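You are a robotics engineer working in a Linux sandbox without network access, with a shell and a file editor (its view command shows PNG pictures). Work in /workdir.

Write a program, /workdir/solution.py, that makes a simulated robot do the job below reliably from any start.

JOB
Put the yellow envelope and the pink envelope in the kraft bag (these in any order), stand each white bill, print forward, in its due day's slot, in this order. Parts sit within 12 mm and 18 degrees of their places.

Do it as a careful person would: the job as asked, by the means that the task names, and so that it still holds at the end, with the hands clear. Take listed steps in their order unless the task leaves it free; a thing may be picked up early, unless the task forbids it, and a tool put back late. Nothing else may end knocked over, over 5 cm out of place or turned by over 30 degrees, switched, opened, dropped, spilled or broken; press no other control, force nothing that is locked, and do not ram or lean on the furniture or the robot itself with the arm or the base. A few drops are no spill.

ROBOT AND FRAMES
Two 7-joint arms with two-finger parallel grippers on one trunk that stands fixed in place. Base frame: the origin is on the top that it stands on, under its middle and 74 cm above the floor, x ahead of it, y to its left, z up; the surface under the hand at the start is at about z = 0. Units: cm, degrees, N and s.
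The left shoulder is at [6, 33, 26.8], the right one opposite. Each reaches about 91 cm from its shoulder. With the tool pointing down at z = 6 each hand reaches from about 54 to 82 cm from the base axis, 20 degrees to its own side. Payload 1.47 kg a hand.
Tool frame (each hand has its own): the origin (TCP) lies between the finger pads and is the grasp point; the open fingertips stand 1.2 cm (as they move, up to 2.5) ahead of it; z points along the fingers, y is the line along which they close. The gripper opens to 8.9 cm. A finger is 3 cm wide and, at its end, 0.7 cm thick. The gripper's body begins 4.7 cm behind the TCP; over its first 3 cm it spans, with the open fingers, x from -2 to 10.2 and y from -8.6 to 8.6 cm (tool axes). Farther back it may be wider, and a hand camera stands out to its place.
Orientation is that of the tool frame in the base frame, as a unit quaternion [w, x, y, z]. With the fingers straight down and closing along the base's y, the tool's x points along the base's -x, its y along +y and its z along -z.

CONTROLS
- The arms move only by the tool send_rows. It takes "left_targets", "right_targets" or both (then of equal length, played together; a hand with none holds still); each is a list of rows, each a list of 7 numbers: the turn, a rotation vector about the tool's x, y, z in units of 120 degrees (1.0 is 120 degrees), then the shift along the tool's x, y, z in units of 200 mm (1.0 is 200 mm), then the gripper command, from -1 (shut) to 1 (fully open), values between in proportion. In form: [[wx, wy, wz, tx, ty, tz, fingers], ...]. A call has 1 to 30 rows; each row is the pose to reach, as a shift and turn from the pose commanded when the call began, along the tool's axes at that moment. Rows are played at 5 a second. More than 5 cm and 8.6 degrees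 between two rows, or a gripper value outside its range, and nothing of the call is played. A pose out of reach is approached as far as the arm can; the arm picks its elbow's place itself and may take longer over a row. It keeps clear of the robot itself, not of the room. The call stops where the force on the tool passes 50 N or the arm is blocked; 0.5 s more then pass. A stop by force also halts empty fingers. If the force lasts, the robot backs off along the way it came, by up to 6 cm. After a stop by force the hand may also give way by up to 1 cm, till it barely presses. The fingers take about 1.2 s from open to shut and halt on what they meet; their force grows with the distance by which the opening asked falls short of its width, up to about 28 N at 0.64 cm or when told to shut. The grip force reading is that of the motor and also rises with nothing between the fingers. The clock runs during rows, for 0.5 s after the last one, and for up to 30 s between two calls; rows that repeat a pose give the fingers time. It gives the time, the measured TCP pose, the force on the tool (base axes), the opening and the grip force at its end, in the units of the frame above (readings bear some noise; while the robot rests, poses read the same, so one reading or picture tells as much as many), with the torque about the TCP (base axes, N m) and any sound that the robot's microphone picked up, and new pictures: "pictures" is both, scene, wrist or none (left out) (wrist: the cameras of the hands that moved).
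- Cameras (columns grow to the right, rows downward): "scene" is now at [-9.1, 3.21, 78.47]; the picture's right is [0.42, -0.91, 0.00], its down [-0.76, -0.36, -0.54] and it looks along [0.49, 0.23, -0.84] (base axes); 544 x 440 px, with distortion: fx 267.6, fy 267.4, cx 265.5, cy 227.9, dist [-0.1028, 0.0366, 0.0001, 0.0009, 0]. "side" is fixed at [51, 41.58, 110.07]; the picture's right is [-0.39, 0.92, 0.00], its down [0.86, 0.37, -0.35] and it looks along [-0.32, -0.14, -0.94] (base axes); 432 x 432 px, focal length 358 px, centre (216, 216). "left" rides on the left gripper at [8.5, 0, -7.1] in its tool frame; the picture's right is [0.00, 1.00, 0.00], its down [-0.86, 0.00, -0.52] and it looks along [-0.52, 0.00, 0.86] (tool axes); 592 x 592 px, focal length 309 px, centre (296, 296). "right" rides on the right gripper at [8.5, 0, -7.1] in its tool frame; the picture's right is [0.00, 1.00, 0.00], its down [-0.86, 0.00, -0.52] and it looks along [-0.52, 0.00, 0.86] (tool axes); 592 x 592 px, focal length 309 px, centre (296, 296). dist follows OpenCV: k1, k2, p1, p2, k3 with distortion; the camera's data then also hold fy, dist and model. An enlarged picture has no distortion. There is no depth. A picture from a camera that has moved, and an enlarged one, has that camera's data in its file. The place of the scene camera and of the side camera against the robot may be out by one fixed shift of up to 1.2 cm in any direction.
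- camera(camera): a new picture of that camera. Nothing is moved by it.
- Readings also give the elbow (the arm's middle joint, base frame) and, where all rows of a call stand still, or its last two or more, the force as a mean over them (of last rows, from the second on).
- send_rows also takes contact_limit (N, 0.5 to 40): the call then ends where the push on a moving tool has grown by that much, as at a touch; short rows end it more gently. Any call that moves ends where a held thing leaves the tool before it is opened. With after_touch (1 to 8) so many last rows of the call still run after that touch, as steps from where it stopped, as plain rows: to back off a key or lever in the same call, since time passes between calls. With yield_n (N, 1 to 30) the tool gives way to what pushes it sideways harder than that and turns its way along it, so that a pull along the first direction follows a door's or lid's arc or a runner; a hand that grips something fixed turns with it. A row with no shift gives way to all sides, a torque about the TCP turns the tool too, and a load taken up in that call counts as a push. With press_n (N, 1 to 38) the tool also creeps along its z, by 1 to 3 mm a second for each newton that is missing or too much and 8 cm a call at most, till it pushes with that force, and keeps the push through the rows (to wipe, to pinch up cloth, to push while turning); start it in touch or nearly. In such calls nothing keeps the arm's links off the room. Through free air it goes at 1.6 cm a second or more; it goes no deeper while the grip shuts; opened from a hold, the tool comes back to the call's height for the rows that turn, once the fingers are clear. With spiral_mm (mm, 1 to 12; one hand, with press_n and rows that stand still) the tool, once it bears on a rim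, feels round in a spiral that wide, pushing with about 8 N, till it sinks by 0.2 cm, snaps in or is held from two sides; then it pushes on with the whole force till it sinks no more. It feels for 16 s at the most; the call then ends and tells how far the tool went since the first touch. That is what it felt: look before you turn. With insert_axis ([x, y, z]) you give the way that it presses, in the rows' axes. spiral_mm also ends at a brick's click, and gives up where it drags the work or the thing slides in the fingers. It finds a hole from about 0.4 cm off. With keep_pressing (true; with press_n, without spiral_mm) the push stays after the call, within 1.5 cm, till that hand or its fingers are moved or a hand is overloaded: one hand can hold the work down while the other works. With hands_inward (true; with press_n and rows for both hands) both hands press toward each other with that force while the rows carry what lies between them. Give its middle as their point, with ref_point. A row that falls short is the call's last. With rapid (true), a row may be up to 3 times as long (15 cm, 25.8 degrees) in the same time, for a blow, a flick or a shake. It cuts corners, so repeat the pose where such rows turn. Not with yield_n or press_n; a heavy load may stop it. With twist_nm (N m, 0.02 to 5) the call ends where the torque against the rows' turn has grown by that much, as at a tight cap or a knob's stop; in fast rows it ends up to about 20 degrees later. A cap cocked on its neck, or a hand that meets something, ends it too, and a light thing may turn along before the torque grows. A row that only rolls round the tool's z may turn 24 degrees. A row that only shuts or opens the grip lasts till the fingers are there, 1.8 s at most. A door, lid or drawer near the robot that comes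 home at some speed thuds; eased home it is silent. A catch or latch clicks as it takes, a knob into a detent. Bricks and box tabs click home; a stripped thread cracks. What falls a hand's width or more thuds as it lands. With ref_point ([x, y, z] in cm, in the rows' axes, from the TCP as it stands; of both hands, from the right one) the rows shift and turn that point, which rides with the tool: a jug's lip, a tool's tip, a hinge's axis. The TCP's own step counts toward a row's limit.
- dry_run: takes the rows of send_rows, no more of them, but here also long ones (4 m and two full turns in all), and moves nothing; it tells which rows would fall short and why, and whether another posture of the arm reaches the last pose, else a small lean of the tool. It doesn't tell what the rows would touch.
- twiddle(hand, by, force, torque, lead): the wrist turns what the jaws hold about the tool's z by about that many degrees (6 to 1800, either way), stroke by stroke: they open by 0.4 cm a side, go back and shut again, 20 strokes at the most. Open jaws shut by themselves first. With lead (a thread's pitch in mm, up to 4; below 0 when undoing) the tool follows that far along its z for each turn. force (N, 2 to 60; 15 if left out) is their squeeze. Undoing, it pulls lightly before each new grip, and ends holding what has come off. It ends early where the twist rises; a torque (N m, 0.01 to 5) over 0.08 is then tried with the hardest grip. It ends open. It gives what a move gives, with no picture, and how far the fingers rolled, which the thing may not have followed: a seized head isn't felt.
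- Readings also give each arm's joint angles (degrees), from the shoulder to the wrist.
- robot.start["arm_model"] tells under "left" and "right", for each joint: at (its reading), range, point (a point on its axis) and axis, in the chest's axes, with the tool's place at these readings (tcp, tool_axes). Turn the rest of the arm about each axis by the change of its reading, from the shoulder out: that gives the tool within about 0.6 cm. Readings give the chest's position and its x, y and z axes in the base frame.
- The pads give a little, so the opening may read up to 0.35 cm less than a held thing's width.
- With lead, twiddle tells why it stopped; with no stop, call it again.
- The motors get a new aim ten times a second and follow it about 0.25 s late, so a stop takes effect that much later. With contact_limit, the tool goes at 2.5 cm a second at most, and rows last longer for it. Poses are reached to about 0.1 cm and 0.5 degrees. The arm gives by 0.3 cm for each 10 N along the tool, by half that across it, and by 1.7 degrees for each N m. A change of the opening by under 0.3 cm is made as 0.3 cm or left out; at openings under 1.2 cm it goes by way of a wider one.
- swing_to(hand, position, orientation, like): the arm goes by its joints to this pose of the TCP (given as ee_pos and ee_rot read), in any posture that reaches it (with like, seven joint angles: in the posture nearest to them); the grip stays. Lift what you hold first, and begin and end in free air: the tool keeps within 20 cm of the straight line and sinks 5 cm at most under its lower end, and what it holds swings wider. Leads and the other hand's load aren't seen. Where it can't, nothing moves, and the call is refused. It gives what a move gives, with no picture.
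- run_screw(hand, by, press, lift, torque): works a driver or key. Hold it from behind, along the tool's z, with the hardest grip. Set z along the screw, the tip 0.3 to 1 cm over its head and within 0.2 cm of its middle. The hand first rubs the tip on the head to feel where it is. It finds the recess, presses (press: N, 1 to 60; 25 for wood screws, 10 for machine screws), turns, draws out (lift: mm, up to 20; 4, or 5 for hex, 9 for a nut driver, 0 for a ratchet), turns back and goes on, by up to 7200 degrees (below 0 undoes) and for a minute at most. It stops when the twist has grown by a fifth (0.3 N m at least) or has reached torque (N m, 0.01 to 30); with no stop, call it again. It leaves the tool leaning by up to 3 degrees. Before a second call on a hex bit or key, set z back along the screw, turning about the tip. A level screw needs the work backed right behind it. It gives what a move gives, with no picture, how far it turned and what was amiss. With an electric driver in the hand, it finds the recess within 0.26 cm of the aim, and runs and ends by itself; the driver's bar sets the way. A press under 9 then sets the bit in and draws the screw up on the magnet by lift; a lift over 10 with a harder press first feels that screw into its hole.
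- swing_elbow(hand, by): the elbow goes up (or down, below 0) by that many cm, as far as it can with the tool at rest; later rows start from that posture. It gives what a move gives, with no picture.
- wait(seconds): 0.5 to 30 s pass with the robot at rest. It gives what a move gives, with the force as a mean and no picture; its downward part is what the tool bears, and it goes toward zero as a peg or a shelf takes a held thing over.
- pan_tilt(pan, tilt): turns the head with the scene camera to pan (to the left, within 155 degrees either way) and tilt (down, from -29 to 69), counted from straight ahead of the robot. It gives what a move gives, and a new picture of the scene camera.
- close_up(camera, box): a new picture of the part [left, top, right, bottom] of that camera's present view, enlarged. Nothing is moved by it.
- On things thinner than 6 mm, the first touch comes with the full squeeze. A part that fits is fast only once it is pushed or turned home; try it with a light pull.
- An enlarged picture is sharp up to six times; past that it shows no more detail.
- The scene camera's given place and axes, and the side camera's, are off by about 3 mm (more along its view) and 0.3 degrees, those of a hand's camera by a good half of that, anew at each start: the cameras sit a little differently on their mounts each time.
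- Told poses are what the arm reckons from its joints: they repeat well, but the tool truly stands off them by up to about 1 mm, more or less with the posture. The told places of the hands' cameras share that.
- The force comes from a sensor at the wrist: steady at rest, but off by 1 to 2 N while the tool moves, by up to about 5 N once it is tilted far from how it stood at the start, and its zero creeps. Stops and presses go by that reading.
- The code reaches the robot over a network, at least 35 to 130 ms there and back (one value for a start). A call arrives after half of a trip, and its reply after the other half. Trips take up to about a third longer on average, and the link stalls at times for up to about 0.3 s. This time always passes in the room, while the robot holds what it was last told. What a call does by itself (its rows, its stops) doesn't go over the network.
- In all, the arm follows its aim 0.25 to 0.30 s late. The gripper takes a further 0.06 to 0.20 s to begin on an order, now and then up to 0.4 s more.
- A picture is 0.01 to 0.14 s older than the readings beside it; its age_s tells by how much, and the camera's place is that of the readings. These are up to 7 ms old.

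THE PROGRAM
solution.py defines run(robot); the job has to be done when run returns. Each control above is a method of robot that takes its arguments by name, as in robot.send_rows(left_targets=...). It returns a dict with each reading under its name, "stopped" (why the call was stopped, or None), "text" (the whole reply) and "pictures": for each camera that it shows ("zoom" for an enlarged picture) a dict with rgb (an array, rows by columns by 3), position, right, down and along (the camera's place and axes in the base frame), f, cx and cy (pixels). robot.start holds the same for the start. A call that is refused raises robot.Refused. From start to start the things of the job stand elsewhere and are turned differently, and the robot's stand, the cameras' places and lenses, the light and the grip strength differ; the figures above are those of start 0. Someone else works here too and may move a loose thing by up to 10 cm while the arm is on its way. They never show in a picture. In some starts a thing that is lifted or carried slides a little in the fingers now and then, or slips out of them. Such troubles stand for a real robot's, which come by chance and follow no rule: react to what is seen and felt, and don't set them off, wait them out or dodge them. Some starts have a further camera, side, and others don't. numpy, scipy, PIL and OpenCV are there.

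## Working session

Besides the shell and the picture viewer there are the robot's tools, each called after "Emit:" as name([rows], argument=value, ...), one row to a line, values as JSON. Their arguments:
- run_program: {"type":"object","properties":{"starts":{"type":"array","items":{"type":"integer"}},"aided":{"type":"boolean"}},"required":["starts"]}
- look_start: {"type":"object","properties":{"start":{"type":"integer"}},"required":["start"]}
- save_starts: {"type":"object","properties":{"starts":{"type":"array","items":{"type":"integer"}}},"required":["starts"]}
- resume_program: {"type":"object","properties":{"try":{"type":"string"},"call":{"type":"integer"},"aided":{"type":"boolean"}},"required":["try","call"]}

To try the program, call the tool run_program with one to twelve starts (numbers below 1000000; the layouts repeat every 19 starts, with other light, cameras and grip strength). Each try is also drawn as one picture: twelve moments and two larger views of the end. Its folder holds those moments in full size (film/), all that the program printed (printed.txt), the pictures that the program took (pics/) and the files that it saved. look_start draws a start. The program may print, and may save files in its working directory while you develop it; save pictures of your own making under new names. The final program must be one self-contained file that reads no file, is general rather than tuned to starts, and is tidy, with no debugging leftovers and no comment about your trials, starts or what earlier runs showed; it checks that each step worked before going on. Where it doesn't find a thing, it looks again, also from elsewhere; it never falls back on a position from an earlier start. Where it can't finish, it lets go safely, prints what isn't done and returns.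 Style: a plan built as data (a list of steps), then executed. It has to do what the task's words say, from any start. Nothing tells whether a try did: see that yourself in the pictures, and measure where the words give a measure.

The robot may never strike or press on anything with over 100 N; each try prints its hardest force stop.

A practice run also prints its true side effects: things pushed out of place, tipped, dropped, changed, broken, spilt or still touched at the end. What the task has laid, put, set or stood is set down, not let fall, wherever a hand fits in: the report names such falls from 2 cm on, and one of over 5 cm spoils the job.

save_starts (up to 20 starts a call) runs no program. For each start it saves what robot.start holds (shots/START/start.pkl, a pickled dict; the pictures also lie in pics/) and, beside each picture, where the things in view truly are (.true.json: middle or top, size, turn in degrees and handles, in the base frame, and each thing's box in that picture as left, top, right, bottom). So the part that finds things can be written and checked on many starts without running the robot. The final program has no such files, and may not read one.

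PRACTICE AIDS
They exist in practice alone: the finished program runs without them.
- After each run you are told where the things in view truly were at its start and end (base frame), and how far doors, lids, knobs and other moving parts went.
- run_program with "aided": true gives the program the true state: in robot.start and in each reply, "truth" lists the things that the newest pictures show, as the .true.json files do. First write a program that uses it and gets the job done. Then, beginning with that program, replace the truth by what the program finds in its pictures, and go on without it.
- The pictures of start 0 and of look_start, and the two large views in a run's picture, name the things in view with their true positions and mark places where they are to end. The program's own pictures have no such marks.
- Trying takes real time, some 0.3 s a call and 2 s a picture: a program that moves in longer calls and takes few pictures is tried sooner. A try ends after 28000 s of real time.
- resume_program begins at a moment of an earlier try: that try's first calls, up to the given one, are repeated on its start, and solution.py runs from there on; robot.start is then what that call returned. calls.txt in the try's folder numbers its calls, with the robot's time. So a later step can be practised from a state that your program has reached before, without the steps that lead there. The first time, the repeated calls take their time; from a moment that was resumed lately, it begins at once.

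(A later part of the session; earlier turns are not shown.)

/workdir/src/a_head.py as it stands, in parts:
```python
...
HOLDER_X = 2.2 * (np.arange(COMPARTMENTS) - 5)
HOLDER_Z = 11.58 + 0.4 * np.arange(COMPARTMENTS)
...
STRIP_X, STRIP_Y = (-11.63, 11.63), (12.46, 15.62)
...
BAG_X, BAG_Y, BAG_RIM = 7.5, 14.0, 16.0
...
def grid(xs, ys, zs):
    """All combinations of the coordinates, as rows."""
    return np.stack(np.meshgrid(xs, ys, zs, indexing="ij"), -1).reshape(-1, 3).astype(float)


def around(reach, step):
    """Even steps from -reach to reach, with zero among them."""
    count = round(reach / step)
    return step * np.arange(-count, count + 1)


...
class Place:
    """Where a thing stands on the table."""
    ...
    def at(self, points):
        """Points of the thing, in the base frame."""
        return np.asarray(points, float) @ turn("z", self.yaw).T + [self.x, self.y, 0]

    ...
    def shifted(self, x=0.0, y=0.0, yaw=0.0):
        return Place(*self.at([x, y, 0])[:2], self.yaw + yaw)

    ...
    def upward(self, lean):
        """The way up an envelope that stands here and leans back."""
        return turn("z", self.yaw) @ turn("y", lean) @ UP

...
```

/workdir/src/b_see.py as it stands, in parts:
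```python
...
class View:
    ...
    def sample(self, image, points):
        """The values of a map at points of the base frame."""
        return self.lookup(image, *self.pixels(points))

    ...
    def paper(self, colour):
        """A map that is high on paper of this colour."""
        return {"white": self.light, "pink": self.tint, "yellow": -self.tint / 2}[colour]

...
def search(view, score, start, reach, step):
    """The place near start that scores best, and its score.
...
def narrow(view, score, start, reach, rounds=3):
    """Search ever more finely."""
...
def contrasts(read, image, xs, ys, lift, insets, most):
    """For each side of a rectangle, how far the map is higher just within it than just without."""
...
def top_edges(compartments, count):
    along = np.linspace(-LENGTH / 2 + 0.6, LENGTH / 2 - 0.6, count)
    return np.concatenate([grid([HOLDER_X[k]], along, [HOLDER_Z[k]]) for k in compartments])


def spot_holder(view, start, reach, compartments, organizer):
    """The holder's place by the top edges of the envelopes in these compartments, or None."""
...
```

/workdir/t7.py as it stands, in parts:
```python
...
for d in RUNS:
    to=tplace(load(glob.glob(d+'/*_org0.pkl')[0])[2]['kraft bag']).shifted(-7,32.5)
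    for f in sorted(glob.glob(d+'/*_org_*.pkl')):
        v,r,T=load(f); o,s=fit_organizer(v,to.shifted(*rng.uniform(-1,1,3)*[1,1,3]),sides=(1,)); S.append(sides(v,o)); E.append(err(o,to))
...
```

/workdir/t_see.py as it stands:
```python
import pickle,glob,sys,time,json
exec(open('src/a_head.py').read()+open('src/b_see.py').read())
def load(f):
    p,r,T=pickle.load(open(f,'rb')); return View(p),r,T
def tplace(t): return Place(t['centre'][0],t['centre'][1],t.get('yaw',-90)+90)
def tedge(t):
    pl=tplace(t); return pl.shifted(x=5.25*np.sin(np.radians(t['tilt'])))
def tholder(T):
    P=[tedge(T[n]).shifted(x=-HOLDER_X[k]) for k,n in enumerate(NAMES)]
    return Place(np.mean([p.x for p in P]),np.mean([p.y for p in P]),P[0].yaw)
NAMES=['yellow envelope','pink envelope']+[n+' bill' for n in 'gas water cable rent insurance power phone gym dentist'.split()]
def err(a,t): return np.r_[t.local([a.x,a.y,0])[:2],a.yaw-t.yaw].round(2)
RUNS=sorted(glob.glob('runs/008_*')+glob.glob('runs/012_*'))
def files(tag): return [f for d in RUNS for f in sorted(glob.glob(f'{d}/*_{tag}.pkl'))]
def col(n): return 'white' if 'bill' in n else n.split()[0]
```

View /workdir/my/m1.png

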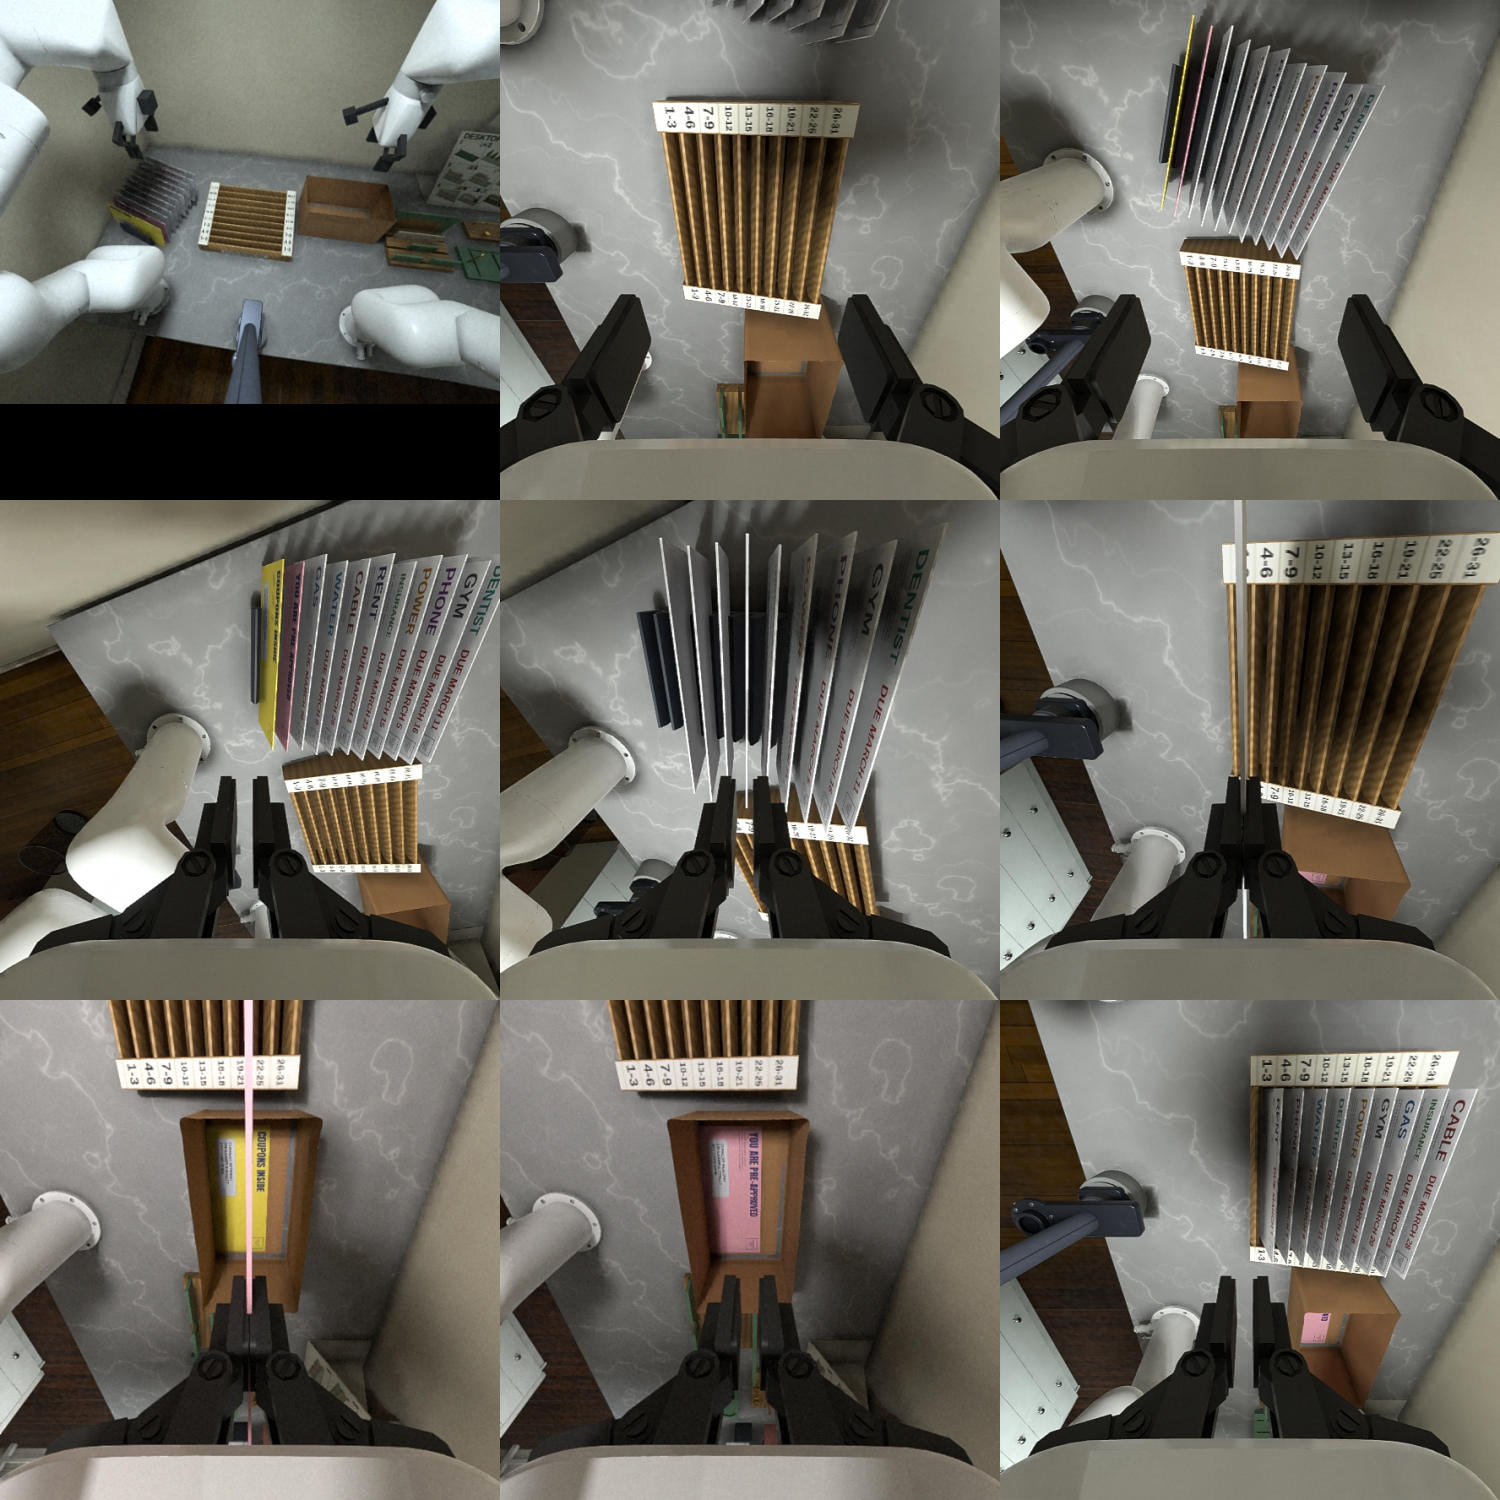

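```bash
cd /workdir && cat > t8.py <<'EOF'
from t_see import *
np.set_printoptions(linewidth=220,precision=2,suppress=True)
rng=np.random.default_rng(1)
def wide_org(view,start):
    def edges(read,insets): return contrasts(read,view.pale,STRIP_X,STRIP_Y,on_rails,insets,0.7).mean(0)
    p,s0=search(view,lambda r:edges(r,(0.6,)),start,(11,11,20),(0.5,0.5,2.5))
    p,_=narrow(view,lambda r:edges(r,(0.2,0.5)),p,(1,1,3),1)
    p,s=narrow(view,lambda r:edges(r,(0.08,0.2)),p,(0.4,0.4,1.5))
    return p,s0,s
def wide_bag(view,start):
    def edges(read,insets): return contrasts(read,view.brown,(-BAG_X,BAG_X),(-BAG_Y,BAG_Y),on_rim,insets,1).mean(0)
    p,s0=search(view,lambda r:edges(r,(1.0,)),start,(11,11,24),(0.7,0.7,4))
    p,_=narrow(view,lambda r:edges(r,(0.4,1.0)),p,(1.5,1.5,5),1)
    p,s=narrow(view,lambda r:edges(r,(0.15,0.4)),p,(0.7,0.7,2.5),2)
    return p,s0,s
t=time.time();S=[]
for d in RUNS[::2]:
    to=tplace(load(glob.glob(d+'/*_org0.pkl')[0])[2]['kraft bag']).shifted(-7,32.5)
    for f in sorted(glob.glob(d+'/*_org_*.pkl')):
        v,r,T=load(f); o,s0,s=wide_org(v,to.shifted(*rng.uniform(-1,1,3)*[7,7,10])); e=err(o,to); S.append([s0,s])
        if abs(e).max()>0.7: print(f,e,s0,s)
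print(len(S),np.min(S,0),time.time()-t)
S=[];E=[]
for f in files('bag_*')+files('bagged_*'):
    v,r,T=load(f); tb=T['kraft bag']; tb=Place(*tb['centre'][:2],tb.get('yaw',0)); 
    if abs(tb.yaw)>45: tb=Place(tb.x,tb.y,tb.yaw-90*np.sign(tb.yaw))
    o,s0,s=wide_bag(v,tb.shifted(*rng.uniform(-1,1,3)*[7,7,10])); e=err(o,tb); S.append([s0,s]);E.append(e)
    if abs(e[:2]).max()>1.2: print(f,e,s0,s)
print(len(S),np.min(S,0),np.mean(E,0),np.std(E,0),time.time()-t)
EOF
python t8.py; python - <<'EOF'
import json,glob,numpy as np
for s in range(19):
    T={}
    for f in glob.glob(f'/workdir/shots/{s}/pics/*.true.json')+glob.glob(f'/workdir/shots/{s+19}/pics/*.true.json'):
        t=json.load(open(f)); t=t['things'] if isinstance(t,dict) else t
        for x in t: T[x['name']]=x
    b=T.get('kraft bag'); E=[x for n,x in T.items() if 'bill' in n.split()[-1:] or 'envelope' in n]
    if b is None or not E: print(s,'-',list(T)); continue
    oy=b['centre'][1]+32.5; ox=b['centre'][0]-7
    print(s,'org',round(ox,1),round(oy,1),'n',len(E),'max y rel %.1f'%max(x['centre'][1]-oy for x in E),'x rel %.1f..%.1f'%(min(x['centre'][0]-ox for x in E),max(x['centre'][0]-ox for x in E)),'yaw',E[0].get('yaw'))
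EOF
```

```text
runs/012_start20/030_org_rent.pkl [ 2.19 -0.28 -0.38] 0.5879944562911987 0.5999590158462524
runs/012_start31/030_org_rent.pkl [ 2.42 -0.18 -0.06] 0.6646009683609009 0.6501629948616028
runs/012_start33/030_org_rent.pkl [ 2.39  0.31 -0.18] 0.5740680694580078 0.5664644241333008
88 [0.53 0.57] 11.402524471282959
runs/012_start31/016_bag_yell.pkl [-0.29  1.23  0.63] 0.7439349889755249 0.5512286424636841
runs/012_start31/026_bag_pink.pkl [-0.25  1.25  0.71] 0.8009316921234131 0.5897552967071533
runs/008_start6/027_bagged_pink.pkl [-0.05  1.79  0.42] 0.7302015423774719 0.4771469831466675
64 [0.7  0.47] [0.   0.66 0.35] [0.23 0.37 0.65] 15.756775140762329
0 org 30.8 20.0 n 11 max y rel 37.8 x rel -20.6..-0.5 yaw -115.0
1 org 35.8 5.0 n 11 max y rel 38.9 x rel -8.5..12.5 yaw -108.0
2 org 30.8 10.0 n 11 max y rel 34.3 x rel -3.3..18.7 yaw -88.0
3 org 35.8 5.0 n 11 max y rel 32.0 x rel -15.5..6.5 yaw -92.0
4 org 35.8 5.0 n 11 max y rel 32.9 x rel -17.0..4.8 yaw -82.0
5 org 25.8 0.0 n 11 max y rel 33.5 x rel -8.7..13.3 yaw -92.0
6 org 25.8 -5.0 n 11 max y rel 40.5 x rel 0.3..20.9 yaw -70.0
7 org 35.8 5.0 n 11 max y rel 31.8 x rel 1.1..23.0 yaw -86.0
8 org 25.8 0.0 n 11 max y rel 36.6 x rel -8.3..13.4 yaw -82.0
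9 org 30.8 0.0 n 11 max y rel 36.6 x rel -10.1..11.7 yaw -83.0
10 org 35.8 -5.0 n 11 max y rel 37.4 x rel -14.6..6.8 yaw -104.0
11 org 35.8 25.0 n 11 max y rel 34.6 x rel -20.3..1.6 yaw -96.0
12 org 35.8 15.0 n 11 max y rel 33.9 x rel -19.6..2.4 yaw -92.0
13 org 30.8 -5.0 n 11 max y rel 36.7 x rel 1.9..23.8 yaw -98.0
14 org 35.8 5.0 n 11 max y rel 37.2 x rel 1.1..22.9 yaw -83.0
15 org 35.8 25.0 n 11 max y rel 34.7 x rel -20.7..1.3 yaw -94.0
16 org 35.8 -5.0 n 11 max y rel 31.0 x rel -17.1..4.9 yaw -89.0
17 org 30.8 -5.0 n 11 max y rel 36.2 x rel 2.5..24.4 yaw -85.0
18 org 25.8 0.0 n 11 max y rel 32.5 x rel -6.5..15.4 yaw -87.0
```

```bash
cd /workdir && cat > t9.py <<'EOF'
from t_see import *
np.set_printoptions(linewidth=220,precision=2,suppress=True)
rng=np.random.default_rng(1)
t=time.time()
for d in RUNS:
    T0=load(glob.glob(d+'/*_org0.pkl')[0])[2]; H=tholder(T0); to=tplace(T0['kraft bag']).shifted(-7,32.5)
    v,r,T=load(glob.glob(d+'/*_hold0.pkl')[0])
    h,s=spot_holder(v,to.shifted(2,34),(21,12,40),range(11),to)
    v2,r,T=load(glob.glob(d+'/*_read.pkl')[0])
    tints=[float(np.median(v2.sample(v2.tint,H.at(grid([HOLDER_X[k]-0.1],np.linspace(-10,10,30),[HOLDER_Z[k]]))-0.4*H.upward(10)))) for k in range(11)]
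    print(d[-12:],err(h,H),round(s,2),np.array(tints))
print(time.time()-t)
G=[];B=[]
for d in RUNS:
    T0=load(glob.glob(d+'/*_org0.pkl')[0])[2]; H=tholder(T0); left=list(range(11))
    for f in sorted(glob.glob(d+'/*_hover_*.pkl')):
        v,r,T=load(f); k=[i for i,n_ in enumerate(NAMES) if n_[:4]==f[-8:-4]][0]
        if k not in left: continue
        def each(H):
            return np.array([max(v.sample(v.ridge,H.shifted(x=dx).at(top_edges([j],30))).mean() for dx in around(0.5,0.05)) for j in left])
        G.append([each(H).min(),each(H).mean()]); B.append([min(each(H.shifted(x=2.2)).min(),9),each(H.shifted(x=-2.2)).min()])
        left.remove(k)
G=np.array(G);B=np.array(B)
print(np.percentile(G,[0,1,5,25,50],axis=0).T); print(np.percentile(B,[25,50,75,95,100],axis=0).T)
EOF
python t9.py
```

```text
Traceback (most recent call last):
  File "/workdir/t9.py", line 7, in <module>
    v,r,T=load(glob.glob(d+'/*_hold0.pkl')[0])
               ~~~~~~~~~~~~~~~~~~~~~~~~~~~^^^
IndexError: list index out of range
```

```bash
cd /workdir && ls runs/008_start0 | head -12 | tr '\n' ' '; sed -i "s|    v,r,T=load(glob.glob(d+'/\*_hold0.pkl')\[0\])|    v,r,T=load((glob.glob(d+'/*_hold0.pkl')+glob.glob(d+'/*_read.pkl'))[0])|" t9.py && python t9.py
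```

```text
001_scene0.pkl 002_left0.pkl 003_right0.pkl 004_org0.pkl 005_read.pkl 006_readz.pkl 007_readzz.pkl 008_hover_yell.pkl 009_near_yell.pkl 010_org_yell.pkl 011_held_yell.pkl 012_stood_yell.pkl s/008_start0 [0.29 0.38 0.38] 0.81 [-0.77  0.3   0.05 -0.02  0.02  0.04 -0.01 -0.01  0.08 -0.   -0.  ]
/008_start16 [ 0.24 -0.07 -0.16] 0.7 [-0.74  0.34  0.07  0.02  0.04  0.03 -0.    0.01  0.04  0.01 -0.01]
s/008_start5 [ 0.15 -0.59 -0.4 ] 0.75 [-0.71  0.44  0.09  0.05  0.09  0.06  0.04  0.05  0.05  0.04  0.03]
s/008_start6 [ 0.15 -0.19 -0.22] 0.75 [-0.76  0.42  0.06  0.02  0.08  0.04  0.01  0.02  0.03  0.01  0.  ]
/012_start20 [ 2.03 -0.21 -0.4 ] 0.83 [-0.46  0.22 -0.02 -0.02 -0.02 -0.02 -0.02 -0.02 -0.02 -0.02 -0.03]
/012_start21 [-0.15 -0.56 -0.22] 0.86 [-0.59  0.33  0.02  0.01  0.01  0.01  0.01  0.01  0.01  0.01  0.01]
/012_start22 [-0.17  0.28  0.31] 0.91 [-0.66  0.34  0.02 -0.   -0.01 -0.01 -0.01 -0.   -0.   -0.01 -0.01]
/012_start23 [ 0.15  0.13 -0.27] 0.91 [-0.7   0.39  0.06  0.02  0.03  0.02  0.01  0.02  0.02  0.01  0.01]
/012_start26 [ 0.06 -0.59  0.22] 0.79 [-0.72  0.43  0.06  0.04  0.05  0.04  0.04  0.04  0.05  0.04  0.04]
/012_start27 [0.03 0.15 0.4 ] 0.9 [-0.82  0.4   0.01 -0.01 -0.01 -0.02 -0.01 -0.01 -0.01 -0.02 -0.02]
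/012_start28 [ 0.02 -0.39 -0.33] 0.88 [-0.62  0.44  0.11  0.08  0.08  0.07  0.07  0.07  0.07  0.07  0.07]
/012_start29 [-0.01  0.17 -0.44] 0.91 [-0.65  0.36  0.02  0.    0.    0.    0.    0.    0.    0.    0.01]
/012_start31 [-0.12 -0.03  0.18] 0.9 [-0.55  0.33  0.05  0.04  0.04  0.04  0.04  0.04  0.05  0.05  0.04]
/012_start32 [-0.08  0.15 -0.04] 0.77 [-0.71  0.38  0.02  0.01  0.    0.   -0.   -0.   -0.   -0.   -0.  ]
/012_start33 [ 0.07 -0.5   0.2 ] 0.78 [-0.76  0.4   0.03  0.01  0.03  0.03  0.01  0.02  0.03  0.01  0.01]
/012_start34 [-0.25  0.5   0.27] 0.9 [-0.49  0.19 -0.   -0.01 -0.01 -0.01 -0.01 -0.01 -0.   -0.01 -0.  ]
3.9575257301330566
[[0.05 0.11 0.17 0.3  0.64]
 [0.49 0.49 0.56 0.66 0.79]]
[[0.01 0.05 0.15 0.48 0.51]
 [0.01 0.05 0.11 0.43 0.47]]
```

```bash
cd /workdir && cat > t9.py <<'EOF'
from t_see import *
np.set_printoptions(linewidth=220,precision=2,suppress=True)
rng=np.random.default_rng(1)
def strengths(v,H,ks):
    al=np.linspace(-11,11,30)
    return np.array([v.sample(v.ridge,H.at(grid(2.2*(k-5)+around(0.4,0.05),al,[11.58+0.4*k]))).reshape(-1,30).mean(1).max() for k in ks])
for d in RUNS:
    T0=load(glob.glob(d+'/*_org0.pkl')[0])[2]; H=tholder(T0); to=tplace(T0['kraft bag']).shifted(-7,32.5)
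    v,r,T=load((glob.glob(d+'/*_hold0.pkl')+glob.glob(d+'/*_read.pkl'))[0])
    h,s=spot_holder(v,to.shifted(2,34),(21,12,40),range(11),to)
    print(d[-12:],err(h,H)[0],strengths(v,h,range(-2,13)))
G=[];B=[]
for d in RUNS:
    T0=load(glob.glob(d+'/*_org0.pkl')[0])[2]; H=tholder(T0); left=list(range(11))
    for f in sorted(glob.glob(d+'/*_hover_*.pkl')):
        v,r,T=load(f); k=[i for i,n_ in enumerate(NAMES) if n_[:4]==f[-8:-4]][0]
        if k not in left: continue
        def lead(H):
            S=strengths(v,H,range(-4,15)); t=np.array([S[np.array(left)+4+n].sum() for n in range(-4,5)]); return t.max()-t[4]
        G.append(lead(H)); B.append([lead(H.shifted(x=2.2*n)) for n in (-2,-1,1,2) if k+n in left])
        left.remove(k)
B=np.concatenate(B)
print(np.sort(G)[-8:]); print(np.percentile(B,[0,5,10,25,50,75,95,100]))
for tag in('bag_yell','bagged_yell','bag_pink','bagged_pink'):
    L=[]
    for f in files(tag):
        v,r,T=load(f); b=Place(*T['kraft bag']['centre'][:2]); P=b.at(grid(around(6,1),around(9,1),[0.3]))
        L.append([np.percentile(v.sample(v.paper(c),P),65) for c in('yellow','pink')])
    print(tag,np.min(L,0),np.max(L,0))
EOF
python t9.py
```

```text
s/008_start0 0.29 [0.   0.04 0.81 1.   1.   0.99 0.98 0.98 0.96 0.93 0.9  0.83 0.62 0.17 0.19]
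/008_start16 0.24 [0.03 0.04 0.53 0.96 0.94 0.95 0.92 0.87 0.69 0.69 0.55 0.46 0.39 0.1  0.08]
s/008_start5 0.15 [0.01 0.05 0.56 0.98 0.98 0.95 0.93 0.91 0.77 0.74 0.63 0.59 0.51 0.09 0.09]
s/008_start6 0.15 [0.   0.07 0.54 0.92 0.9  0.93 0.9  0.87 0.8  0.77 0.69 0.53 0.45 0.05 0.05]
/012_start20 2.03 [0.   0.83 0.88 0.89 0.93 0.93 0.97 0.99 0.98 0.98 0.93 0.68 0.01 0.01 0.01]
/012_start21 -0.15 [0.01 0.03 0.88 0.92 0.98 0.98 0.97 0.97 0.92 0.88 0.89 0.78 0.58 0.   0.01]
/012_start22 -0.17 [0.07 0.02 0.58 0.91 0.93 0.95 0.98 0.99 0.97 0.98 0.97 0.95 0.96 0.   0.01]
/012_start23 0.15 [0.04 0.07 0.57 0.95 0.96 0.96 0.98 0.98 0.96 0.96 0.98 0.94 0.9  0.   0.01]
/012_start26 0.06 [0.01 0.34 0.67 0.99 0.98 0.97 0.93 0.9  0.86 0.85 0.82 0.69 0.58 0.01 0.  ]
/012_start27 0.03 [0.06 0.04 0.85 0.9  0.92 0.92 0.94 0.96 0.94 0.94 0.9  0.83 0.77 0.01 0.  ]
/012_start28 0.02 [0.01 0.01 0.79 0.9  0.95 0.95 0.95 0.97 0.92 0.94 0.94 0.78 0.79 0.02 0.01]
/012_start29 -0.01 [0.03 0.01 0.81 0.9  0.89 0.9  0.89 0.92 0.98 0.99 0.99 0.96 0.86 0.02 0.01]
/012_start31 -0.12 [0.02 0.04 0.59 0.99 0.97 0.93 0.92 0.87 0.9  0.94 0.94 0.91 0.91 0.02 0.01]
/012_start32 -0.08 [0.   0.43 0.54 0.94 0.96 0.93 0.89 0.87 0.75 0.74 0.73 0.62 0.57 0.   0.  ]
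/012_start33 0.07 [0.01 0.48 0.68 0.92 0.94 0.95 0.93 0.88 0.84 0.88 0.85 0.67 0.59 0.   0.  ]
/012_start34 -0.25 [0.03 0.01 0.6  0.97 0.97 0.94 0.95 0.91 0.87 0.93 0.92 0.98 0.9  0.01 0.02]
[0.   0.   0.   0.   0.   0.02 0.03 0.04]
[0.   0.4  0.48 0.68 1.15 1.63 2.78 3.61]
bag_yell [ 0.01 -0.13] [0.07 0.  ]
bagged_yell [ 0.34 -0.41] [ 0.41 -0.01]
bag_pink [ 0.14 -0.25] [0.4  0.01]
bagged_pink [-0.19  0.32] [0.   0.46]
```

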